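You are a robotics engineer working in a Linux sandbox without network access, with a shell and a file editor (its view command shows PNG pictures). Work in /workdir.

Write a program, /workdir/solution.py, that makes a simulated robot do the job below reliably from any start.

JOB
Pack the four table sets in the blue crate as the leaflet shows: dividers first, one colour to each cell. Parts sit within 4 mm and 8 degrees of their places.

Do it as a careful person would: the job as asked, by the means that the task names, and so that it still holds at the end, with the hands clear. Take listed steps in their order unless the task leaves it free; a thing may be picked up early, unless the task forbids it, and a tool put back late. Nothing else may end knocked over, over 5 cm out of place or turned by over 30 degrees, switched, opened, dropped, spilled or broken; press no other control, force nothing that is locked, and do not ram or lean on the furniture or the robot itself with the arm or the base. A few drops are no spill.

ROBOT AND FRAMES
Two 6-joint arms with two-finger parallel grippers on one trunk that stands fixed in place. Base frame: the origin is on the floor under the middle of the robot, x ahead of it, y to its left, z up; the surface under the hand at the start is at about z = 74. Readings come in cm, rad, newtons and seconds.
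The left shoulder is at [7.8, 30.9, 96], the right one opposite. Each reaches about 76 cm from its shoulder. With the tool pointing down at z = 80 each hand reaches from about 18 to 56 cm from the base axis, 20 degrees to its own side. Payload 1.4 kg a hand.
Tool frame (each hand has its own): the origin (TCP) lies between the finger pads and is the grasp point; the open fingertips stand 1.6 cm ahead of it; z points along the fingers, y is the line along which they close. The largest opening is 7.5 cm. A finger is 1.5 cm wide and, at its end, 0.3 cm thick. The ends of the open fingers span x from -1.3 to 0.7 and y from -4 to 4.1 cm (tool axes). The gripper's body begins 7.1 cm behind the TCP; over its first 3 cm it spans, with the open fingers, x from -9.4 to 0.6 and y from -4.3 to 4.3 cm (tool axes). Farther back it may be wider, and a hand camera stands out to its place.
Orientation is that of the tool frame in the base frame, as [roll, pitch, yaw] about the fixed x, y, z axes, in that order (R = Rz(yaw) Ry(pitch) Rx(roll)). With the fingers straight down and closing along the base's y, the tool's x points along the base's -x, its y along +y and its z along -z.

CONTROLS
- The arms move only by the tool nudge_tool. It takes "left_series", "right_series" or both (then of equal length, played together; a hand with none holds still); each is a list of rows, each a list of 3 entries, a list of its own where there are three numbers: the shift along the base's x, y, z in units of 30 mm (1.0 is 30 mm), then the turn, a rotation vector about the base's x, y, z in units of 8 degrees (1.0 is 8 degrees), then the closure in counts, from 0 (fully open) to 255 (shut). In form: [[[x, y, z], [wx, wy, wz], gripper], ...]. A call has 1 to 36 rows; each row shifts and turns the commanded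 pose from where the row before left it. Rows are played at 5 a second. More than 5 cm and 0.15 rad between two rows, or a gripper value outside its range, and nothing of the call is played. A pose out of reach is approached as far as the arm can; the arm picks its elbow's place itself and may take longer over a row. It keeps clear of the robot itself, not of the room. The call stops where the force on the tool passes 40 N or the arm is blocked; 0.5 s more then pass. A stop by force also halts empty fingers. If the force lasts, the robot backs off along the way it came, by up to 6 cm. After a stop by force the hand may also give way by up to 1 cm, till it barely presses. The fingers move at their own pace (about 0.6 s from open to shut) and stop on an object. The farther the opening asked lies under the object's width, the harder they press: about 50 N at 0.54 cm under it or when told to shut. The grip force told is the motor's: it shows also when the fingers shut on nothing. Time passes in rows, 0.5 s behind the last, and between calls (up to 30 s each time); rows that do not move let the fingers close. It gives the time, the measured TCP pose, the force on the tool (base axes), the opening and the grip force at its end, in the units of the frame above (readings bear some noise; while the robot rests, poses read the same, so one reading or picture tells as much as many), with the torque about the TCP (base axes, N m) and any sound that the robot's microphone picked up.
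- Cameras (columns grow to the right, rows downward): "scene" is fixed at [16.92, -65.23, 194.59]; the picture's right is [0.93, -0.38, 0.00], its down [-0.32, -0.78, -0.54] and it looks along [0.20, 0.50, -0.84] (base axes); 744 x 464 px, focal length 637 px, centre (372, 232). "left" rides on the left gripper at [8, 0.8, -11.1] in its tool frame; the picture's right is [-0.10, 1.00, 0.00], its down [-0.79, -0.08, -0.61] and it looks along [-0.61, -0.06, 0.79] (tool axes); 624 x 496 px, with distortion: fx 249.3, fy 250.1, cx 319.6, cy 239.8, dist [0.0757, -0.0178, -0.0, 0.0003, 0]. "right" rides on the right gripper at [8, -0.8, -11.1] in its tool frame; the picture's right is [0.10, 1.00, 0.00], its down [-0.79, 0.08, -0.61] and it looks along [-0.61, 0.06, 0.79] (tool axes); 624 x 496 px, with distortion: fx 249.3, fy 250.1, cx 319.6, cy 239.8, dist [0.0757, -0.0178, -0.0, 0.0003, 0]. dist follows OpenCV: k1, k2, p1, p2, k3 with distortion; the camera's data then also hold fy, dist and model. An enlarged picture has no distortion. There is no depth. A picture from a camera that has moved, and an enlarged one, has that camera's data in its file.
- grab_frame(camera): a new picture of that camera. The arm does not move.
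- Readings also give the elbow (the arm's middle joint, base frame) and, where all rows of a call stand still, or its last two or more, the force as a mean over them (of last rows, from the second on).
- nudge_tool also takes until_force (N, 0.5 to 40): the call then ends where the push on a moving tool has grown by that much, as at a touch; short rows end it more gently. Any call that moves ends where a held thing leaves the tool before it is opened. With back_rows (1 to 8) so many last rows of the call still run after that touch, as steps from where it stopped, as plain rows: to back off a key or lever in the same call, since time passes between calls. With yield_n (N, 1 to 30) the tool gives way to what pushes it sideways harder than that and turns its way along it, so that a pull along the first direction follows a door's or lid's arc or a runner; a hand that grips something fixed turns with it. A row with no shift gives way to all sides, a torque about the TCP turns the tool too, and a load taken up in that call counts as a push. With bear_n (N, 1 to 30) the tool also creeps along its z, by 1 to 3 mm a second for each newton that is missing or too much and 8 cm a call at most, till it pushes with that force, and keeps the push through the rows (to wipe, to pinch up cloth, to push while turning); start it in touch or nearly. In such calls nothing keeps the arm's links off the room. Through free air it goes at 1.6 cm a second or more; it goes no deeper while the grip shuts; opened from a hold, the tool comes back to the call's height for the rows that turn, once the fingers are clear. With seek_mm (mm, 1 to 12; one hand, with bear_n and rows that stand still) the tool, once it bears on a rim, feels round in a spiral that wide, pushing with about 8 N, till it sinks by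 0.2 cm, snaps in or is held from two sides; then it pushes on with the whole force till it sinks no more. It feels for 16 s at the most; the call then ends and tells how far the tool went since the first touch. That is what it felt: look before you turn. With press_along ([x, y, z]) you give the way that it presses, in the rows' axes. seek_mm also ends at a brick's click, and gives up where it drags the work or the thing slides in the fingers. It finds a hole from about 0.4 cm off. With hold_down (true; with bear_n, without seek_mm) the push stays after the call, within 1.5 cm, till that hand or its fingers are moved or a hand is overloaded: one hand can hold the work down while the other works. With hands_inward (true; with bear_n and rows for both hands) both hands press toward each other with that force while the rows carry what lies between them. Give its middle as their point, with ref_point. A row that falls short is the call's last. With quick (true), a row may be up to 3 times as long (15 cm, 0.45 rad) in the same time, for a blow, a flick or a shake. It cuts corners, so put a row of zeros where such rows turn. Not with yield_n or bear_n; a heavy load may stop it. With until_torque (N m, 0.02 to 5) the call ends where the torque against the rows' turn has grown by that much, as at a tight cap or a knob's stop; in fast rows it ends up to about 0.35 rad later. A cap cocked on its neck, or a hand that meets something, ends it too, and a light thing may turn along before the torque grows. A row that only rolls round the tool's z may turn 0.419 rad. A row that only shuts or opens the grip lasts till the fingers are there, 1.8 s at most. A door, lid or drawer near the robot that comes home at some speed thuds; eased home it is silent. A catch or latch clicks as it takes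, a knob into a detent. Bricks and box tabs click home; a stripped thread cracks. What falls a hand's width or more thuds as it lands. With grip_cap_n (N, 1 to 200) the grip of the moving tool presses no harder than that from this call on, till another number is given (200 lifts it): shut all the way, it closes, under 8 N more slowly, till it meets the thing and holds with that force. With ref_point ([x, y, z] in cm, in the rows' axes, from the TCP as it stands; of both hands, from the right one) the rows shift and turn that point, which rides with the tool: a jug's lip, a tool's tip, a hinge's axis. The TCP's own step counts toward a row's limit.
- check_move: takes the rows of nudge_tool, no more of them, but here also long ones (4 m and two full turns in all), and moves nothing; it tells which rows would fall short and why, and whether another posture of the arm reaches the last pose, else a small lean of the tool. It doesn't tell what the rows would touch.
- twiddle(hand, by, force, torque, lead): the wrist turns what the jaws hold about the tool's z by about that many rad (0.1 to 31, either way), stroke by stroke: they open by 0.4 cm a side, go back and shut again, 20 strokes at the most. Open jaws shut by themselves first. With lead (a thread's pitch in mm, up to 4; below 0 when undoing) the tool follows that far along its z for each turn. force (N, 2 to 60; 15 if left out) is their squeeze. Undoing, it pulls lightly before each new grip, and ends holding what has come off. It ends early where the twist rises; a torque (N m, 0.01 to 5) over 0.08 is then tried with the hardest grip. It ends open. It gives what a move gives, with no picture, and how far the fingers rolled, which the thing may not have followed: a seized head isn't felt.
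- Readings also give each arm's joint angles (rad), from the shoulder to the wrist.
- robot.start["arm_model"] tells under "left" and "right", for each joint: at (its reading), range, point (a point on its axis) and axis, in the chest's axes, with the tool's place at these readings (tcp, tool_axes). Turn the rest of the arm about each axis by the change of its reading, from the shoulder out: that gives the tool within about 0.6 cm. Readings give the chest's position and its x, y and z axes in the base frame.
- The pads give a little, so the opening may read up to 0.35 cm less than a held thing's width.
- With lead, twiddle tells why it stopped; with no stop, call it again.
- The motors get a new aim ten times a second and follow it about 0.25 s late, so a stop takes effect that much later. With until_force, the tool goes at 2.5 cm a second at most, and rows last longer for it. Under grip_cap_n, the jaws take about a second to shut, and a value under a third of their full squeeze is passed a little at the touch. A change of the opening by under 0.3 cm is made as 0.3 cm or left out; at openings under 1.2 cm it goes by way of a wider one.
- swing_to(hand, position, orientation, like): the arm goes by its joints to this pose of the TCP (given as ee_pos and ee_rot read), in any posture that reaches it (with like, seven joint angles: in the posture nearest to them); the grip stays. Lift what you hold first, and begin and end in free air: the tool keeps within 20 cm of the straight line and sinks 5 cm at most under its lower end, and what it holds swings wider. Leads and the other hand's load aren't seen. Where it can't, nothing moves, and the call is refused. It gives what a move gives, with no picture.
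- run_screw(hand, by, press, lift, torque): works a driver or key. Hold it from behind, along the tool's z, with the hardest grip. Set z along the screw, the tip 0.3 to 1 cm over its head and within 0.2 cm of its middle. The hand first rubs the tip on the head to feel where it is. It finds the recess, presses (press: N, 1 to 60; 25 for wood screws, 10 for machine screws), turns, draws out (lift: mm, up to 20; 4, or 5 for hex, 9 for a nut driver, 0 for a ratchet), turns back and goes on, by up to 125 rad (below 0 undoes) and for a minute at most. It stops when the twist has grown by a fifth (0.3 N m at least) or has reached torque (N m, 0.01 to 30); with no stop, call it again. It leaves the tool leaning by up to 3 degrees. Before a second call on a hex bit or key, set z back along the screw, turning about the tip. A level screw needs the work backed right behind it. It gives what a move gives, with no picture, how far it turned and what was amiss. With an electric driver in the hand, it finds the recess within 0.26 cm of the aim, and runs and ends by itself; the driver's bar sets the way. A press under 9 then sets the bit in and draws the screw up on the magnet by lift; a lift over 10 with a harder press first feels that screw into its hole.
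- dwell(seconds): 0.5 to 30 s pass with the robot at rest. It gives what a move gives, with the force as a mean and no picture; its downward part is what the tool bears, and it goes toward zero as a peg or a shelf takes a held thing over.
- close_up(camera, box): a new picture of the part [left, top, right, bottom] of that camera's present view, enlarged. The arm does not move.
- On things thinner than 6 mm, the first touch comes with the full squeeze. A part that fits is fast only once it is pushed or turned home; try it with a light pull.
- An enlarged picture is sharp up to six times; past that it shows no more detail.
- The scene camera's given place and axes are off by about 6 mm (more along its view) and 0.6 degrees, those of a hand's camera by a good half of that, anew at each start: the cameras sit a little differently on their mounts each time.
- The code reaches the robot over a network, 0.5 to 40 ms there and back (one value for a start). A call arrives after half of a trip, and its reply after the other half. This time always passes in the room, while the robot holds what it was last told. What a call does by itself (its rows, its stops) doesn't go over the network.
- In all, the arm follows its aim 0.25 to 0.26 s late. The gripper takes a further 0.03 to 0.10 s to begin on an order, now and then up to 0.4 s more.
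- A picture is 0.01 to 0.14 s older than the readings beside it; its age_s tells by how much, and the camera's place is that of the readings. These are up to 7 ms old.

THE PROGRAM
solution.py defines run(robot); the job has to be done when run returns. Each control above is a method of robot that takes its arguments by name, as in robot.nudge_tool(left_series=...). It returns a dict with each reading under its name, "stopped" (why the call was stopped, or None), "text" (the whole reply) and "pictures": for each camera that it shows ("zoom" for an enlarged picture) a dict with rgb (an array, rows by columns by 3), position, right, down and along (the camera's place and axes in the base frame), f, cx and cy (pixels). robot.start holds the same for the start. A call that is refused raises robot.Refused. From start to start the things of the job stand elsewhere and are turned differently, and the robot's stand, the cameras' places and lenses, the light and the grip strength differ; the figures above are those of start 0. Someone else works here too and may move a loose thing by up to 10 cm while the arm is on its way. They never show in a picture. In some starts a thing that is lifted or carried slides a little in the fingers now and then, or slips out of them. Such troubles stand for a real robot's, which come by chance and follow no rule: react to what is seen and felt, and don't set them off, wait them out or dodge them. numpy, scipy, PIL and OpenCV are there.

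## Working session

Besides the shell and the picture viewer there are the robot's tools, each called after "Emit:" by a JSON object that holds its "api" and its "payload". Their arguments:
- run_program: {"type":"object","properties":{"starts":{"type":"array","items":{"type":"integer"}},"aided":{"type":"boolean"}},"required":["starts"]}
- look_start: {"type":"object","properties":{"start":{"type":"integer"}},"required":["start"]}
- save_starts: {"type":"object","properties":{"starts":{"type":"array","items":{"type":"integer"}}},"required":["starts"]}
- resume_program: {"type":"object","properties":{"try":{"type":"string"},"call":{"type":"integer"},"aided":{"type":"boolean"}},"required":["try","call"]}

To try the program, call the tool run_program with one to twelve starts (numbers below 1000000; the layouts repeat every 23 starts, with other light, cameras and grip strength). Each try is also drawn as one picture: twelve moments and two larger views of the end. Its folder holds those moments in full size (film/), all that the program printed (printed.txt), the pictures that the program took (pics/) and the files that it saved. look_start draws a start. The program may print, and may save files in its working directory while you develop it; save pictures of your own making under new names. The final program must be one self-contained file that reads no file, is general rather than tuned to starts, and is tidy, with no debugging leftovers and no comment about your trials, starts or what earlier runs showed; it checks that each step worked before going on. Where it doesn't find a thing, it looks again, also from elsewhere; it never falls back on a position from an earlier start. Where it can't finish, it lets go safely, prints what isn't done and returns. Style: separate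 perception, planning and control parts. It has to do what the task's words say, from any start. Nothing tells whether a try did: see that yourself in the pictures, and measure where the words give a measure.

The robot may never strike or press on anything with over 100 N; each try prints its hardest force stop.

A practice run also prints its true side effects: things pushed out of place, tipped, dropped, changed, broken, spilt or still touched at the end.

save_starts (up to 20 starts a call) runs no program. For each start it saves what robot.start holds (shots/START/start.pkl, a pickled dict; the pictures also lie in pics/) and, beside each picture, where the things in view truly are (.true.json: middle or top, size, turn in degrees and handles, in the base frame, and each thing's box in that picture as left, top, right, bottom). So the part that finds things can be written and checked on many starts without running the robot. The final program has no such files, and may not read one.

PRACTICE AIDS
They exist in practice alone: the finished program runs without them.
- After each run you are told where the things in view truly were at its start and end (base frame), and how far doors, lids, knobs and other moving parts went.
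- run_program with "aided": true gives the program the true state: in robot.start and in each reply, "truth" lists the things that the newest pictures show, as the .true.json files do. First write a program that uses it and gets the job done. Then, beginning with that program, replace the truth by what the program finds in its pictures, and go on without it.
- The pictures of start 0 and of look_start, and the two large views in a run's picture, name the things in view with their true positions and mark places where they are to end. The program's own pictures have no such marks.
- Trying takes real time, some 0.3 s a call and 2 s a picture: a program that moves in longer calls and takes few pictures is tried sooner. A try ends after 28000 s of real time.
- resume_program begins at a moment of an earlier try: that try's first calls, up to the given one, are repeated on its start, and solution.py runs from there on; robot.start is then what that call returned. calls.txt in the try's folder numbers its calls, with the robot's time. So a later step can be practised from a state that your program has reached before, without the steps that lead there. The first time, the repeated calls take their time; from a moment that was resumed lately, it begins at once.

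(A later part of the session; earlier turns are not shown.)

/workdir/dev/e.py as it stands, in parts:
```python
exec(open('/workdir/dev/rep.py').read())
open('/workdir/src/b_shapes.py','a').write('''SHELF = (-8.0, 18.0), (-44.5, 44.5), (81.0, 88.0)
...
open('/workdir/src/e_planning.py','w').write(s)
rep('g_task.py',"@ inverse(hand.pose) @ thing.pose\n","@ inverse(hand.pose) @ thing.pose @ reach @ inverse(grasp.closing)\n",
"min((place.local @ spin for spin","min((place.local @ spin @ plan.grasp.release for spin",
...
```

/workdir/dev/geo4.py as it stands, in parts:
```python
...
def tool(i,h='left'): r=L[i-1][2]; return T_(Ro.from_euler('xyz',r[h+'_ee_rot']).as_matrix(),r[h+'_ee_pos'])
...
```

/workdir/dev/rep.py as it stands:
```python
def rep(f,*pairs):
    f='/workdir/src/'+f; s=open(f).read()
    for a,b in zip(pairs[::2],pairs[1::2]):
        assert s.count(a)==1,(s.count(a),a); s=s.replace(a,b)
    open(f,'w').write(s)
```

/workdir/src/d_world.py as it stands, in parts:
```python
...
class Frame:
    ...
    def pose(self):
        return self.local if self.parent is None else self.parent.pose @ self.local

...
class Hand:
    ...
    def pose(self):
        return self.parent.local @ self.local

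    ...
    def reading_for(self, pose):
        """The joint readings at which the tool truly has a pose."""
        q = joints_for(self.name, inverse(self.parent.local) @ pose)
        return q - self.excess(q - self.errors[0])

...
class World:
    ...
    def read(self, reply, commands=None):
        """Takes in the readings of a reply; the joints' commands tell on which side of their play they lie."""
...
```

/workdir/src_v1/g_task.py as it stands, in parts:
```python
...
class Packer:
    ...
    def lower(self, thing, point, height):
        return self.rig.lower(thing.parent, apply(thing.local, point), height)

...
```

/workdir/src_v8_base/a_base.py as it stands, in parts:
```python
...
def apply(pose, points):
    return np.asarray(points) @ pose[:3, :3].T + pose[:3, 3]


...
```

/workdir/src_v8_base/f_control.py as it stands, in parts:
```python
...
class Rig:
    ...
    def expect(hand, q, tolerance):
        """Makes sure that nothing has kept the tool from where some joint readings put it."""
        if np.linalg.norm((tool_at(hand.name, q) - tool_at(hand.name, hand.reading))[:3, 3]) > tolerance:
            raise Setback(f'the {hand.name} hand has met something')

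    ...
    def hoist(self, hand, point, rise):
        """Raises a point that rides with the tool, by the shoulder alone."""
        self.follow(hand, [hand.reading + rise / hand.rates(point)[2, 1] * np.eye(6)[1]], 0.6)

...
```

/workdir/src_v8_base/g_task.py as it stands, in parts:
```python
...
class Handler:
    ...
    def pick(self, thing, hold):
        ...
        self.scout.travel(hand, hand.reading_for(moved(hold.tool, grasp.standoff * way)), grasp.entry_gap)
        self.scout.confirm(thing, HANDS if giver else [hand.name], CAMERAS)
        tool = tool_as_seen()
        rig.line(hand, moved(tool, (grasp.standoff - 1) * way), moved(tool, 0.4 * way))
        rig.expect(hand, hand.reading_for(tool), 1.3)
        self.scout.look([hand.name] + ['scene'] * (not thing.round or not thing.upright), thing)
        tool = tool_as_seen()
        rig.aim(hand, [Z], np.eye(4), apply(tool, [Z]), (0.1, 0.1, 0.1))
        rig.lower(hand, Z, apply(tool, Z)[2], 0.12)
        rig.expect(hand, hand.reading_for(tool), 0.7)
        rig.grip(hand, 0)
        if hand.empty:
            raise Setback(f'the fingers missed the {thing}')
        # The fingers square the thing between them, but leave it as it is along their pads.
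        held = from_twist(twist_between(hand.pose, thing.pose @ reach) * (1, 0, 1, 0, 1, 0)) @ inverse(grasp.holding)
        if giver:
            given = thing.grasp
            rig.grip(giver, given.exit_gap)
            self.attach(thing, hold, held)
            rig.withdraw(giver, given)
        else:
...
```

```bash
cd /workdir && grep "look None  s" runs/020_start3/log.txt | head -4; cat src/e_planning.py
```

```text
  16   30.2 look None  s:0/0
  26   49.9 look None  s:0/0
  34   69.3 look None  s:86/86
  44   87.2 look None  s:19/19


# ======================================================================================================
# PLANNING
# ======================================================================================================

LIFT, CRUISING_Z = 6.5, TABLE_Z + 17.5
CLIP_PLAY = 10 * DEG
FINGERS_DOWN = turn('y', math.pi)
FINGER_APEX, FINGER_WEDGE = np.array([FINGER_FRONT, 0, 2.73]), 41.4 * DEG

# ------------------------------------------------------------------------------------------------------
# The leaflet: where each part belongs, in the crate's axes
# ------------------------------------------------------------------------------------------------------

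ALLOWED_DISTANCE, ALLOWED_ANGLE = 0.4, 8 * DEG
CELL_COLOURS = {(1, 1): 'green', (1, -1): 'white', (-1, 1): 'white', (-1, -1): 'green'}
FOOT_HEIGHTS = {'dish': Crate.FLOOR, 'bowl': Crate.FLOOR + 0.5, 'cup': Crate.FLOOR + 1.3}


class Place(Frame):
    def __init__(self, crate, kind, colour, local):
        super().__init__(local, crate)
        self.kind, self.colour, self.attempts = kind, colour, 0


def leaflet_steps(crate):
    """The places to be filled, step by step."""
    steps = [[Place(crate, 'divider', 'yellow', shift(z=Crate.FLOOR) @ turn('z', 90 * DEG))],
             [Place(crate, 'divider', 'red', shift(z=Crate.FLOOR))]]
    for kind, height in FOOT_HEIGHTS.items():
        steps.append([Place(crate, kind, colour, shift(x * Crate.CELL, y * Crate.CELL, height))
                      for (x, y), colour in CELL_COLOURS.items()])
    steps.append([Place(crate, 'spoon', colour,
                        shift(x * Crate.POCKET, y * Crate.POCKET, Crate.FLOOR) @ turn('z', math.atan2(y, x)))
                  for (x, y), colour in CELL_COLOURS.items()])
    return steps


def symmetries(thing):
    """The turns about its z that leave a thing looking the same."""
    count = 24 if thing.round else 2 if thing.kind == 'divider' else 1
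    return [turn('z', 2 * math.pi * k / count) for k in range(count)]


def misfit(thing, place):
    """How far a thing is off a place, as a share of what the job allows."""
    offset = inverse(place.pose) @ thing.pose
    distance = np.linalg.norm(apply(offset, thing.shape.middle) - thing.shape.middle)
    angle = min(np.linalg.norm(rotation_vector(offset @ spin)) for spin in symmetries(thing))
    return max(distance / ALLOWED_DISTANCE, (tilt_of(offset) if thing.round else angle) / ALLOWED_ANGLE)


# ------------------------------------------------------------------------------------------------------
# Grasps
# ------------------------------------------------------------------------------------------------------

# The tool's pose in a part's axes as the fingers close and once they have squared the part; from how far they come;
# the gap that they come and leave with; how much less than the best the grasp is liked for taking the part and for
# setting it down; how the part stands in its place when it is let go; from which of its sides the fingers come; and
# whether their tips touch what it lies on.
Grasp = namedtuple('Grasp', 'closing holding standoff entry_gap exit_gap take_cost set_cost release side flat',
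                   defaults=[np.eye(4), Z, False])
FLIPS = np.eye(4), turn('z', math.pi)


def degrees(*values):
    return np.array(values) * DEG


def pinch(depth, tilt):
    """The tool reaching down over an edge that runs along x, tilted along the edge toward its camera."""
    apex_depth = depth + 1.33 * math.cos(tilt - 24 * DEG)
    sideways = apex_depth * (math.tan(tilt) + math.tan(tilt - FINGER_WEDGE)) / 2
    return shift(sideways, 0, -apex_depth) @ FINGERS_DOWN @ turn('y', -tilt) @ shift(*-FINGER_APEX)


def tilt_cost(tilt):
    return ((tilt - 8 * DEG) / (30 * DEG)) ** 2


def flat_grasps(middles, across, normal, width, tilts):
    """Grasps from edge to edge by the very fingertips, for a part that lies flat."""
    for middle, side, flip, tilt in itertools.product(middles, (normal, -normal), FLIPS, tilts):
        face = shift(*middle)
        face[:3, :3] = np.column_stack([np.cross(across, side), across, side])
        pose = face @ shift(z=-0.5) @ flip @ FINGERS_DOWN @ turn('y', -tilt) @ shift(z=-1.5)
        yield Grasp(pose, pose, 4, width + 1.7, width + 1.7, 2, 12, side=-pose[:3, 2], flat=True)


def divider_grasps():
    """Pinches of the top edge. Where the arm can't stand upright, the fingers close on the strip at a lean."""
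    for offset, tilt, lean in itertools.product((2.5, -2.5, -5, -7.5, -10), degrees(8, 22, 35, 45),
                                                degrees(*np.arange(-25, 26, 2.5))):
        depth = 1.9 if abs(lean) < 12 * DEG else 1.4
        closing = (shift(offset, 0, 4.2 - depth) @ turn('x', lean) @ shift(0, depth * math.sin(lean) / 2, depth)
                   @ pinch(depth, tilt))
        yield Grasp(closing, shift(offset, 0, 4.2) @ pinch(depth, tilt), 4, 2.2 + abs(lean), 1.8,
                    tilt_cost(tilt) / 3 + (offset / 15) ** 2 + (lean / (6 * DEG)) ** 2,
                    1.5 * tilt_cost(tilt) + (offset / 7) ** 2)
    yield from flat_grasps([(x, 0, 2.1) for x in (-4, 4, -8, 8)], Z, Y, 4.2, degrees(4, 20))


def spoon_grasps():
    """Pinches of the head, between its hollow and its back or from edge to edge."""
    for tilt, flip in itertools.product(degrees(-10, 5, 20, 33, 43, 52, 62), FLIPS):
        reach = flip @ FINGERS_DOWN @ turn('y', -tilt)
        pose = shift(0.39, 0, 10.2) @ turn('y', 2.6 * DEG) @ turn('z', 90 * DEG) @ reach @ shift(0.9, 0, 0.9)
        yield Grasp(pose, pose, 6.5, 4.0, 3.6, 0, tilt_cost(tilt))
        pose = shift(-0.1, 0, 10.2) @ reach @ shift(0.7, 0, 0)
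        yield Grasp(pose, pose, 5.5, 6.8, 6.4, 1.8, tilt_cost(tilt))
    yield from flat_grasps([6.1 * Z, 2.5 * Z], Y, X, 1.1, degrees(-32, -26, 5, 23, 29))


def cup_grasps(shape):
    """Grasps across the rim. With the most slanted ones, a cup that lies on its side can be stood up."""
    for tilt in degrees(0, 12, 24, 35, 44, 50, 55):
        pose = shift(z=shape.rim_z) @ pinch(1.3, tilt)
        yield Grasp(pose, pose, 4, FULL_GAP, 6.8, tilt_cost(tilt) / 2, tilt_cost(tilt) ** 2)
    for tilt in degrees(-100, -80, -62, -54, -47, 44, 51, 65, 85, 105, 120):
        pose = shift(z=shape.rim_z - 0.3) @ FINGERS_DOWN @ turn('y', -tilt) @ shift(0.7, 0, 0)
        yield Grasp(pose, pose, 4, FULL_GAP, 6.8, 2, 12, side=-pose[:3, 2])


def wall_grasps(shape, flare, depth, raises, recoil):
    """Pinches of a flared wall. The fingers may need their side of the vessel raised to have room in a cell.

    As the vessel touches down, the soft wrist gives way by recoil."""
    rim, foot = shift(0, shape.rim_radius, shape.rim_z), shift(y=-shape.wall[0, 0])
    for tilt, flip, upright, raised in itertools.product(degrees(5, 20, 32), FLIPS, (0, 0.4, 0.8), raises):
        closing, holding = (rim @ turn('x', -lean) @ flip @ pinch(depth, tilt) for lean in ((1 - upright) * flare, flare))
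        yield Grasp(closing, holding, 4, 1.9, 2.3 if raised else 1.5, upright + upright ** 2,
                    tilt_cost(tilt) + (raised - raises[0]) / (10 * DEG),
                    shift(y=-recoil) @ foot @ turn('x', raised) @ inverse(foot))


GRASPS = {'divider': list(divider_grasps()), 'spoon': list(spoon_grasps()), 'cup': list(cup_grasps(SHAPES['cup'])),
          'bowl': list(wall_grasps(SHAPES['bowl'], 14 * DEG, 1.7, degrees(0), 0.1)),
          'dish': list(wall_grasps(SHAPES['dish'], 33 * DEG, 1.1, degrees(15, 22), 0))}


# ------------------------------------------------------------------------------------------------------
# Free space
# ------------------------------------------------------------------------------------------------------

class Obstacles:
    """Points to keep clear of, above the table."""

    def __init__(self, bodies, clouds=()):
        self.points = np.concatenate([apply(pose, shape.cloud) for pose, shape in bodies] + list(clouds))
        self.tree = KDTree(self.points)

    def clearance(self, bodies, limit=2.0, floor=TRAY_Z):
        """The least distance of (pose, shape) pairs from everything, up to a limit."""
        for pose, shape in bodies:
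            limit = min(limit, (shape.corners @ pose[2, :3]).min() + pose[2, 3] - floor)
            near = self.tree.query_ball_point(apply(pose, shape.middle), shape.radius + max(limit, 0))
            if near and limit > 0:
                points = apply(inverse(pose), self.points[near])
                limit = min(solid.distance(points, limit) for solid in shape.solids)
        return limit

    def arm_clearance(self, hand, q, gap, load=None, limit=2.0):
        """The clearance of an arm, also from its own base, and of the thing that it holds."""
        bodies = hand.bodies(q, gap)
        if load is not None:
            bodies.insert(0, (bodies[2][0] @ load.local, load.shape))
        corners = np.concatenate([apply(pose, shape.corners) for pose, shape in bodies[:-3]]) - arm_base(hand.name)
        return self.clearance(bodies, min(limit, np.hypot(corners[:, 0], corners[:, 1]).min() - 10))


def surroundings_of(world, ignored=(), arms=()):
    """The things, the robot's shelf, the leaflet that leans back behind the crate, and some arms as they stand."""
    clouds = [box(np.arange(SHELF[0][1], 12, -1), np.arange(*SHELF[1]), np.linspace(*SHELF[2], 5))]
    if world.crate in world.things:
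        y, z = np.meshgrid(np.arange(-24, 24.1), np.arange(36.0))
        foot = world.crate.pose[0, 3] + Crate.HALF + 1
        foot = min(foot + 4, max([foot] + [apply(thing.pose, thing.shape.corners)[:, 0].max()
                                           for thing in world.things if not thing.holder]))
        clouds.append(np.stack([foot + 0.3 * z, world.crate.pose[1, 3] + y, TABLE_Z + z], axis=2).reshape(-1, 3))
    return Obstacles([(thing.pose, thing.shape) for thing in world.things if thing not in ignored]
                     + [body for hand in arms for body in hand.bodies(hand.reading, hand.gap)], clouds)


def plan_path(hand, surroundings, goal, gap, load=None):
    """Joint readings that lead to a goal, arching up and drawing in no more than it takes to keep clear."""
    start = hand.reading
    shares = np.linspace(0, 1, 3 + int(max(abs(goal - start) * (50, 45, 35, 25, 18, 16)) / 1.5))
    wanted = 0.9 * min(surroundings.arm_clearance(hand, q, gap, load) for q in (start, goal))
    wanted = wanted + (1.8 - wanted) * ramp(np.minimum(shares, 1 - shares) * len(shares), 1, 5)
    arch = np.sin(ramp(np.minimum(shares, 1 - shares), 0, 0.25) * math.pi / 2)
    best = -math.inf, None
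    for rise, fold in ((0, 0), (0.06, 0), (0.12, 0), (0.2, 0), (0.08, 0.3), (0.12, -0.3), (0.2, 0.3), (0.35, 0),
                       (0.35, -0.3), (0.35, 0.4), (0.2, 0.7), (0.5, 0.7)):
        detour = np.array([0, -rise - fold / 2, fold, rise - fold / 2, 0, 0])
        path = np.clip(start + shares[:, None] * (goal - start) + arch[:, None] * detour, JOINT_LOW, JOINT_HIGH)
        spare = 0.0
        for q, distance in zip(path[1:-1], wanted[1:-1]):
            spare = min(spare, surroundings.arm_clearance(hand, q, gap, load) - distance)
            if spare <= best[0]:
                break
        if spare > best[0]:
            best = spare, path
        if spare >= 0:
            break
    return best[1]


# ------------------------------------------------------------------------------------------------------
# Routes: from where a part is to where it belongs
# ------------------------------------------------------------------------------------------------------

# A grasp as one hand applies it, with the tool's pose in the room. Without a pose, the hand just keeps the part.
Hold = namedtuple('Hold', 'cost hand grasp tool', defaults=[None] * 3)
# The holds with which a part is taken and then set down at a stop. With different hands, it is handed over.
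Route = namedtuple('Route', 'cost take put stop', defaults=[None] * 3)
# A handover: the pose of the giver's tool in the room, that of the taker's on the part, and the taker's next hold.
Meeting = namedtuple('Meeting', 'giving taking put')
NO_HOLD, NO_ROUTE = Hold(math.inf), Route(math.inf)
REGRIP_COST = 2.0
MEETING_POSES = [shift(37, 0, CRUISING_Z) @ turn('z', yaw) @ turn('x', lean)
                 for yaw in degrees(*range(0, 360, 18)) for lean in degrees(0, -20, 20, -45, 45, -70, 70)]


def ground_distance(one, other):
    return np.linalg.norm((one.pose - other.pose)[:2, 3])


def unoccupied(frames, things, distance):
    return [frame for frame in frames if all(thing.holder or np.linalg.norm((thing.middle - frame.pose[:3, 3])[:2]) > distance
                                             for thing in things)]


def by_cost(options):
    return sorted((option for option in options if option[0] < math.inf), key=lambda option: option[0])


def way_out(tool, grasp=None):
    """The direction in which fingers leave: as near to their grasp's side, or to straight up, as their pads allow."""
    return tool[:3, :3] @ unit((grasp.side @ grasp.closing[:3, :3] if grasp else tool[2, :3]) * (1, 0, 1))


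def way_up(thing, tool):
    """The direction in which a part is drawn from its place."""
    return way_out(tool) if thing.kind == 'divider' and thing.upright else Z


def eased(thing, tool):
    """Where a tool goes before it draws a part out. A divider that leans too far jams in its clips, so the hand
    first swings upright about its wrist, and the tray slides along a little."""
    lean = math.asin(tool[2, 1]) if thing.kind == 'divider' and thing.upright else 0.0
    swing = (lean - np.clip(lean, -CLIP_PLAY, CLIP_PLAY)) * unit(np.cross(Z, tool[:3, 1]))
    wrist = shift(*(tool @ TOOL_TO_WRIST)[:3, 3])
    swung = wrist @ from_twist([0, 0, 0, *swing]) @ inverse(wrist) @ tool
    return moved(swung, (tool - swung)[2, 3] * Z)


def beds(thing, spots):
    """The ways of laying a fallen part on some spots, with the same side up."""
    attitude = max(ATTITUDES[thing.kind], key=lambda attitude: attitude[2, 0] * thing.pose[2, 0] - abs(attitude[2, 2]))
    x, y, _ = apply(attitude, thing.shape.middle)
    lying = shift(-x, -y, -apply(attitude, thing.shape.corners)[:, 2].min()) @ attitude
    return [Frame(spot.local @ turn('z', yaw) @ lying, spot.parent)
            for spot in sorted(spots, key=lambda spot: spot.pose[0, 3]) if ground_distance(spot, thing) < 35
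            for yaw in degrees(*range(0, 360, 45))]


def landing(world, thing):
    """The nearest pose of the tool at which a held thing just touches down on a free patch, or None."""
    hand, surroundings = thing.holder, surroundings_of(world, [thing], [world.other(thing.holder)])
    drop = TRAY_Z - min(apply(pose, shape.corners)[:, 2].min()
                        for pose, shape in hand.head(hand.pose, FULL_GAP) + [(thing.pose, thing.shape)])
    for x, y in sorted(itertools.product(range(-39, 40, 3), repeat=2), key=np.linalg.norm):
        tool = moved(hand.pose, (x, y, drop))
        if posture_cost(hand, tool, [LIFT * Z]) < math.inf and all(
                surroundings.arm_clearance(hand, hand.reading_for(moved(tool, rise * Z)), FULL_GAP, thing) > 0.5
                for rise in (1, 3, 5)):
            return tool
    return None


def posture_cost(hand, tool, approaches):
    """How awkward a tool pose and the ways to it are; infinite if impossible. A straight arm can't be aimed well."""
    room, elbow = 1.0, math.pi
    for approach in (0 * Z, *approaches):
        q = hand.reading_for(moved(tool, approach))
        room, elbow = min(room, joint_room(q)), min(elbow, q[2])
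        if room < 0.035:
            return math.inf
    return 1.5 * ramp(room, 0.3, 0.035) ** 2 + 10 * ramp(elbow, 0.95, 0.4) ** 2


class Router:
    """Plans how one thing gets from where it is to a goal."""

    def __init__(self, world, thing):
        self.hands, self.thing, self.spins = list(world.hands.values()), thing, symmetries(thing)
        self.surroundings, self.mishaps = surroundings_of(world, [thing]), world.mishaps
        self.grasps = sorted(GRASPS[thing.kind], key=lambda grasp: grasp.take_cost + grasp.set_cost)
        self.holds = {}

    def best_route(self, goal, rests=(), spots=()):
        """The first leg toward a goal. A part that has fallen awkwardly is first laid down anew on a free spot."""
        best = self.route_from(self.thing, goal, rests)
        if self.thing.kind == 'divider':
            return self.from_hand_to_hand(goal, best)
        for bed in beds(self.thing, spots) if not self.thing.upright else ():
            if best.cost > 12:
                first = self.direct(self.thing, bed, 0, Route(min(best.cost, 50) - 3 * REGRIP_COST))
                cost = first.cost + self.route_from(bed, goal, rests).cost if first.take else math.inf
                if cost + REGRIP_COST < best.cost:
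                    best = first._replace(cost=cost)
        return best

    def route_from(self, start, goal, rests):
        """The route to a goal, or to one of some rests if it pays to get a new grasp there."""
        best = self.direct(start, goal)
        for rest in rests if best.cost > 2 * REGRIP_COST else ():
            limit = min(best.cost, 50) - REGRIP_COST
            first = self.direct(start, rest, 0.1, Route(limit))
            second = self.direct(rest, goal, 1.0, Route(limit - first.cost))
            if second.take:
                best = first._replace(cost=first.cost + second.cost + REGRIP_COST)
        return best

    def direct(self, start, goal, care=1.0, best=NO_ROUTE):
        """The best route with one grasp, if it beats the best so far; care tells how much accuracy matters."""
        for grasp, hand in itertools.product(self.grasps, self.hands):
            if grasp.take_cost + care * grasp.set_cost < best.cost:
                take = self.taking(hand, grasp, start)
                if take.cost + care * grasp.set_cost < best.cost:
                    put = self.setting(hand, grasp, goal, care)
                    if take.cost + put.cost < best.cost:
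                        best = Route(take.cost + put.cost, take, put, goal)
        return best

    def from_hand_to_hand(self, goal, best):
        """The best route with a handover, if it beats the best so far."""
        for giver, taker in itertools.permutations(self.hands):
            takes = by_cost(self.taking(giver, grasp, self.thing) for grasp in self.grasps
                            if grasp.take_cost + REGRIP_COST < best.cost)
            puts = self.receivable(taker, goal) if takes else []
            for take in takes:
                meeting = self.meeting(giver, take.grasp,
                                       [put for put in puts if take.cost + put.cost + REGRIP_COST < best.cost])
                if meeting:
                    best = Route(take.cost + meeting.put.cost + REGRIP_COST, take, meeting.put, goal)
        return best

    def taking(self, hand, grasp, start):
        if start is self.thing and start.holder:
            held = hand is start.holder and grasp is start.grasp
            return Hold(grasp.take_cost, hand, grasp, hand.pose) if held else NO_HOLD
        return self.hold_at(start, hand, grasp, True, grasp.take_cost)

    def setting(self, hand, grasp, goal, care=1.0):
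        return self.hold_at(goal, hand, grasp, False, care * grasp.set_cost)

    def hold_at(self, frame, hand, grasp, taking, grasp_cost):
        key = frame, hand, id(grasp), taking
        if key not in self.holds:
            pose = frame.slack_pose if frame is self.thing else frame.pose
            grip, gap = (grasp.closing, grasp.entry_gap) if taking else (grasp.release @ grasp.holding, grasp.exit_gap)
            self.holds[key] = self.best_hold(hand, grasp, [pose @ spin @ grip for spin in self.spins], gap)
        return self.holds[key]._replace(cost=self.holds[key].cost + grasp_cost)

    def best_hold(self, hand, grasp, tools, gap):
        """The best of several tool poses, by posture and by clearance."""
        best, clear = NO_HOLD, self.surroundings.clearance
        ways = [(LIFT * way_up(self.thing, tool), grasp.standoff * way_out(tool, grasp)) for tool in tools]
        for cost, tool in by_cost((posture_cost(hand, tool, way), tool) for tool, way in zip(tools, ways)):
            if cost >= best.cost:
                break
            bodies = hand.bodies(hand.reading_for(tool), gap)
            floor = TABLE_Z - 1.5 if grasp.flat else TRAY_Z
            clearance = min(clear(bodies[:2], 1.0, floor), clear(bodies[2:]) / 2 - 0.15)
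            repeats = sum(np.linalg.norm(twist_between(tool, mishap) * (1, 1, 1, 4, 4, 4)) < 2 for mishap in self.mishaps)
            cost += 3 * ramp(clearance, 0.8, 0.0) ** 2 + 1.5 * repeats
            if clearance > 0.02 and cost < best.cost:
                best = Hold(cost, hand, grasp, tool)
        return best

    def receivable(self, taker, goal):
        """The holds that suit a thing which the other hand holds fast. For one that has fallen, any will do."""
        grasps = [grasp for grasp in self.grasps if not grasp.flat and np.allclose(grasp.closing, grasp.holding)]
        fallen = self.thing.grasp.flat if self.thing.holder else not self.thing.upright
        return by_cost([self.setting(taker, grasp, goal) for grasp in grasps]
                       + [Hold(10 + grasp.set_cost, taker, grasp) for grasp in grasps if fallen])

    def meeting(self, giver, grasp, puts):
        """The handover from a giver's grasp for the first of some holds that allows one."""
        holding = inverse(self.thing.local) if self.thing.holder else grasp.holding
        given = Obstacles(giver.head(holding, grasp.exit_gap))
        for put, spin in itertools.product(puts, self.spins):
            taking = spin @ put.grasp.holding
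            if given.clearance(put.hand.head(taking, put.grasp.entry_gap), 4.0, -math.inf) < 3.5:
                continue
            grips = (giver, grasp, holding), (put.hand, put.grasp, taking)
            for _, pose in by_cost((self.meeting_cost(pose, grips), pose) for pose in MEETING_POSES):
                one, other = (hand.bodies(hand.reading_for(pose @ grip), 2.0) for hand, _, grip in grips)
                if min(Obstacles(one).clearance(other, 4.0), self.surroundings.clearance(one + other, 4.0)) > 3:
                    return Meeting(pose @ holding, taking, put)
        return None

    @staticmethod
    def meeting_cost(pose, grips):
        cost = 0.3 * tilt_of(pose)
        for hand, grasp, grip in grips:
            if cost < math.inf:
                cost += posture_cost(hand, pose @ grip, [LIFT * way_out(pose @ grip, grasp)])
        return cost


Errand = namedtuple('Errand', 'thing place route')


def share_out(world, things, places, rests, spots):
    """Shares like things out among their places. One that is at a place already stays there."""
    costs, errands = np.zeros((len(things), len(places))), {}
    for (i, thing), (j, place) in itertools.product(enumerate(things), enumerate(places)):
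        errands[i, j] = Errand(thing, place, Router(world, thing).best_route(place, rests, spots))
        costs[i, j] = min(30, errands[i, j].route.cost) - 20 * (ground_distance(thing, place) < 4)
    return [errands[pair] for pair in zip(*linear_sum_assignment(costs))]


def most_urgent(errands):
    """The errand for a thing held, fallen or misplaced, or else the hardest whose place no other needs as a rest."""
    def urgency(errand):
        needed = any(ground_distance(other.route.stop, errand.place) < 4 for other in errands if other is not errand)
        astray = errand.thing.in_crate or not errand.thing.upright
        return bool(errand.thing.holder), astray, not needed, -errand.place.attempts, errand.route.cost

    return max(errands, key=urgency, default=None)


# ------------------------------------------------------------------------------------------------------
# Postures to look from
# ------------------------------------------------------------------------------------------------------

# The line of sight that passes clear of the fingers, as the z axis of a frame on the tool.
SIGHT = shift(8.0, 0, -11.1) @ turn('y', -14 * DEG)


def folded(outward):
    return np.array([-outward * DEG, -0.25, 1.95, 0.95, math.pi / 2, 0])


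# The cameras that scan the table while nothing on it is known, with how far the left and the right arm turn outward.
LOOKOUTS = (('scene', 60, 60), ('scene', 10, 85), ('scene', 85, 10), ('left', -20, 20), ('left', 0, 20),
            ('left', -45, 20), ('right', 25, -40), ('left', 25, 20), ('right', 20, -10))


@functools.cache
def high_postures(name):
    """A stock of postures high above the table, each with the frame of its line of sight."""
    postures = RANDOM.uniform((-1.3, -0.5, 0.7, 0.3, 0.5, -1.8), (1.1, 0.9, 2.3, 1.33, 2.65, 1.8), (25000, 6))
    tools = np.array([tool_at(name, q) for q in postures])
    high = tools[:, 2, 3] > CRUISING_Z
    return postures[high], tools[high] @ SIGHT


def sight_postures(hand, target, distances, aside):
    """Readings at which a hand's camera has a target at most an angle aside, each with the camera's place."""
    postures, eyes = high_postures(hand.name)
    seen = np.einsum('nji,nj->ni', eyes[:, :3, :3], target - eyes[:, :3, 3])
    facing = (abs(unit(seen)[:, :2]) < np.sin([5 * DEG, aside])).all(axis=1)
    facing &= (distances[0] < seen[:, 2]) & (seen[:, 2] < distances[1])
    return [(q - hand.excess(q), eye[:3, 3]) for q, eye in zip(postures[facing], eyes[facing])]


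def viewpoint(hand, surroundings, target, used):
    """A posture from which a hand's camera sees a target: steeply, and unlike the used ones."""
    def cost(option):
        q, eye = option
        novelty = min([np.linalg.norm((q - other) * (1.5, 1, 1, 1, 1, 0.5)) for other in used] + [1.0])
        return (0.4 / (novelty + 0.01) - 2.5 * unit(eye - target)[2] + ramp(np.linalg.norm(eye - target), 42, 58)
                + 0.1 * np.linalg.norm(q - hand.reading))

    options = sorted(sight_postures(hand, target, (29, 58), 14 * DEG), key=cost)
    return next((q for q, _ in options if surroundings.arm_clearance(hand, q, FULL_GAP, limit=4) > 3.5), None)


def watching_posture(world, hand, worker, postures, target):
    """A posture from which a hand watches a target, clear of the other arm on its way through some postures.

    It should look across the worker's own line of sight, past the worker, and not block the scene camera's view."""
    way = [q for start, end in zip([worker.reading] + postures, postures) for q in np.linspace(start, end, 5)]
    busy = Obstacles([body for q in way for body in worker.bodies(q, FULL_GAP)[2:]])
    surroundings = surroundings_of(world)
    probes, across = target + np.vstack([0 * Z, 3.5 * circle(6)]), tool_at(worker.name, postures[-1])[:3, 1]

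    def hidden(eye, arm, q):
        return behind(probes - eye, triangles_from(shift(*eye), arm.bodies(q, FULL_GAP)[2:]), 0).mean()

    def view_cost(q, eye):
        sight = unit(eye - target)
        return (np.linalg.norm(eye - target) / 50 - sight[2] + ramp(abs(sight @ across), 0.45, 0)
                + 2 * hidden(eye, worker, postures[-1]) + 0.15 * np.linalg.norm(q - hand.reading)
                + 0.4 * (q is not hand.reading))

    options = sight_postures(hand, target, (36, 65), 25 * DEG)
    if (abs(unit(apply(inverse(hand.pose @ SIGHT), target)) - Z) < (0.2, 0.55, 0.2)).all():
        options.append((hand.reading, (hand.pose @ SIGHT)[:3, 3]))
    best = math.inf, folded(70)
    for cost, q in sorted(((view_cost(*option), option[0]) for option in options), key=lambda option: option[0]):
        if cost < best[0] and surroundings.arm_clearance(hand, q, FULL_GAP, limit=4) > 3:
            room = busy.clearance(hand.bodies(q, FULL_GAP), 13)
            cost += ramp(room, 13, 7) + 0.7 * hidden(world.cameras['scene'].pose[:3, 3], hand, q)
            if room > 7 and cost < best[0]:
                best = cost, q
    return best[1]
```

```bash
cd /workdir && grep -n -B14 "left hand has met" runs/025_start149/log.txt | cut -d- -f2- | cut -c1-170; grep -A22 "PICK rdiv" runs/025_start149/log.txt | tail -24 | cut -c1-170 | head -16
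```

```text
 113  218.9 look None  r:0/0
 114  222.7   move r [ 1.45  2.17 -2.86] miss [-0.5 -0.2  0.6] dq [ 0  0 -3  5 -1  0] F [-13  -3  -5] 7.5
 115  222.7 look None  r:0/0
 116  222.7 look None  s:83/85
 116  222.7 FOUND 19 rdiv17 [64.8 -2.5 74.4]  MISSING {}
 117  227.0   move r [-18.37   8.29   9.33] miss [-0.3  0.9  0.2] dq [ 3  1 -1  0  1  3] F [6 2 3] 7.5
 117  227.0 PICK ydiv10 left cost 5.9 [61.53 -2.57 74.45] off -7.9 tilt 35 lean 12 elbow 0.77
 118  233.9   move l [ 40.66 -51.58 -18.59] miss [-0.4 -1.1 -8.6] dq [  2  13   7 -17   2   1] F [-14   5   0] 2.42
 119  233.9 look True  l:0/0,105/114 | d [-0.5  2.5  0.2 -2.  -1.4 -0. ]  
 120  237.3   move l [ 0.26 -0.32 -1.72] miss [-1.7  2.  -7.1] dq [-1  9  6 -3  2 -1] F [-11   4   1] 2.42
 122  237.3 look True  l:0/0,64/95 s:0/0,44/46 | d [ 0.5 -1.1  0.3  1.6  1.5 -0.2]  
 123  239.1   move l [ 0.42 -0.15  0.22] miss [ 0.4 -0.2  0.4] dq [ 1  1 -3  1  2  1] F [-4  2  1] 2.42
 124  240.4   move l [ 0.06  0.2  -0.06] miss [ 0.5 -0.3  0.1] dq [ 0  2 -4  0 -1  0] F [ 3 -2  2] 2.42
 125  242.9   move l [-0.08  0.04 -0.33] miss [-3.2  0.9 -8.4] dq [ 1 10  9 -4  0  0] F [-8  3  1] 2.42
106: 125  242.9 SETBACK the left hand has met something
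 127  247.6   move l [-1.59  0.02  6.32] miss [0.2 1.  1.3] dq [ -3 -11  18 -15  -3   1] F [14 -4 -1] 2.42
 127  247.6 PICK ydiv10 left cost 6.4 [61.4  -2.56 74.51] off -5.4 tilt 35 lean 12 elbow 0.72
 128  249.9   move l [ 0.83 -2.92 -1.59] miss [ -1.7   1.5 -11. ] dq [  0   6  27 -24   6   5] F [-12   6   0] 2.42
 129  249.9 look True  l:0/0,85/133 | d [ 0.   0.3  0.1  0.2 -0.1  0. ]  
 130  252.6   move l [ 0.89 -0.37 -2.36] miss [-1.1  0.4 -5.6] dq [ 1  6  8 -8  4  0] F [-14   5   1] 2.42
 132  252.6 look True  l:0/0,60/95 s:0/0,45/47 | d [-0.2 -0.4  0.   0.2  0.1 -0.1]  
 133  254.3   move l [0.45 0.19 0.07] miss [ 1.8 -1.5 -0.4] dq [ 1  7 -8 -6  1  1] F [ 7 -3  0] 2.42
 134  255.7   move l [-0.15  0.34 -0.2 ] miss [-4.8  2.2 -6.3] dq [ 0 -1 19  3  0  0] F [-7  3 -1] 2.42
 135  257.0   move l [ 0.31 -0.12  0.15] miss [-0.4  0.6 -0.5] dq [-1  1 -2  4 -2  0] F [-3  1  2] 2.42
116: 135  257.0 SETBACK the left hand has met something
 192  334.6 PICK rdiv17 left cost 7.4 [64.13 -1.43 74.39] off -10.4 tilt 35 lean 15 elbow 0.87
 193  339.3   move l [ 13.19 -31.84   1.15] miss [ 2.5 -1.7 -0.1] dq [  1   4  -2 -14   0   0] F [-3  2  2] 2.51
 194  339.3 look True  l:0/0,83/141 | d [-0.1  0.5  0.  -0.1 -0.5 -0.1]  
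 195  342.0   move l [ 0.52 -0.15 -3.68] miss [-0.9  1.9 -3.2] dq [-2  5 -1  4  0  2] F [-15   3   1] 2.51
 197  342.0 look True  l:0/0,43/76 s:0/0,52/52 | d [ 0.4 -0.2  0.   0.1  0.3  0.1]  
 198  343.7   move l [0.43 0.03 0.16] miss [ 0.7 -0.4  0.6] dq [ 0  2 -7  2 -2  1] F [ 2 -2  1] 2.51
 199  346.1   move l [-0.1   0.03 -0.38] miss [-0.3 -0.2 -2.8] dq [ 0  3  6 -8 -1  0] F [0 0 2] 2.51
 200  347.4   grip 0 -> 0.3 49.7
 201  350.9   move l [-1.05 -0.06 -0.12] miss [ 8.4 -0.3  1.7] dq [ -2   3   1 -39   8  -1] F [-2  1  2] 0.23
 202  354.3   move l [-1.04 -0.12  6.3 ] miss [ 1.   1.7 16.8] dq [ -2 -47  34 -14   4   4] F [-5  2 -3] 0.21
 202  354.3 PUT rdiv17 [0.  0.  0.4] cost 3.3 elbow 2.58
 203  359.3   move l [-22.61  20.29  -1.3 ] miss [-2.1 -0.1 -1.1] dq [-1 -1  0  9 -4  0] F [-6  1 -1] 0.21
 205  359.3 look True  l:130/146,21/21 r:116/119,135/137 | d [ -6.    0.1 -10.    0.    6.9   0.1]  [ 11.94  -0.62  -0.31 -13.29  -0.47   2.68]
 206  363.7   move l [-0.07  0.47 -1.37] miss [-2.6 -0.7 -1.9] dq [ 0 -1  4  6 -6 -5] F [0 0 4] 0.21
 209  363.7 look True  s:80/81,130/130 l:127/145,21/21 r:118/119,133/133 | d [-0.5  0.  -0.2 -0.   0.2  0. ]  [ 12.63  -0.02   1.94 -12.72   0.06   0.36]
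 210  365.5   move l [ 0.51 -0.08  0.43] miss [-1.7 -0.8 -1.1] dq [ 2 -1  1  7 -1  1] F [2 0 2] 0.21
```

```bash
cd /workdir && python3 - <<'E'
exec(open('/workdir/dev/rep.py').read())
rep('g_task.py', '''        rig.lower(hand, Z, apply(tool, Z)[2], 0.12)
        rig.expect(hand, hand.reading_for(tool), 0.7)
''', '''        rig.lower(hand, Z, apply(tool, Z)[2], 0.12)
        if (sag := tool[2, 3] - hand.pose[2, 3]) > 0.45:
            rig.hoist(hand, Z, sag - 0.1)
        rig.expect(hand, hand.reading_for(tool), 0.8)
''')
E
awk 'length > 120 {print FILENAME":"FNR": "$0}' src/[a-g]_*.py; python3 -m pyflakes --version; python3 -m pycodestyle --version
```

```text
src/b_shapes.py:82:         self.ridges = ridged & (abs(self.edge_directions[:, 2]) > 0.999) & (abs(self.edge_faces.prod(axis=1)).sum(axis=1) < 0.01)
src/c_perception.py:137:             # Over the crate, a divider's glossy side takes on so much blue that only the crate's own blue tells its end.
src/c_perception.py:319:         share, likeness = colour_share(cv2.GaussianBlur(view.rgb, (0, 0), 0.7), thing.colour), view.likeness(thing, distance)
src/c_perception.py:322:         alike = view.mask_of(np.concatenate([view.robot] + [bodies[other] for other in known if other.colour == thing.colour]))
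src/c_perception.py:323:         colour = cv2.GaussianBlur(0.6 * (share - 1) + ~alike * (0.2 * share if thing.painted else likeness), (0, 0), 0.1 * scale)
src/c_perception.py:327:             points = apply(self.from_room @ other.pose, other.shape.outline(apply(inverse(other.pose), view.pose[:3, 3])).points)
src/d_world.py:91:     USUAL = np.array([[0, 10, 0, 0, 0, 0], [0] * 6, [0, 1.2, 0, 5, 5, 0], [-2.5, -1.3, -0.5, -0.5, -1, -1], [0] * 6]) / 1000
src/d_world.py:482:                 self.put(thing, pose, loose_spread(thing.shape, 0.25) if fallen else standing, self.carrier_at(pose[:3, 3]))
src/d_world.py:492:         sightings = [self.fit(view, thing, option, loose_spread(thing.shape, 0.1)) for option in (pose, pose @ reversal)]
src/e_planning.py:131:         closing, holding = (rim @ turn('x', -lean) @ flip @ pinch(depth, tilt) for lean in ((1 - upright) * flare, flare))
src/e_planning.py:230:     return [frame for frame in frames if all(thing.holder or np.linalg.norm((thing.middle - frame.pose[:3, 3])[:2]) > distance
src/e_planning.py:377:             repeats = sum(np.linalg.norm(twist_between(tool, mishap) * (1, 1, 1, 4, 4, 4)) < 2 for mishap in self.mishaps)
src/f_control.py:50:         lengths = np.cumsum([0] + [max(np.linalg.norm(step[:3]), 32 * np.linalg.norm(step[3:])) + 1e-6 for step in steps])
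src/g_task.py:399:         return unoccupied([spot for kind, spot in self.handler.vacated if kind in ('dish', 'bowl')], self.world.things, 10)
python3.13: No module named pyflakes
python3.13: No module named pycodestyle
```

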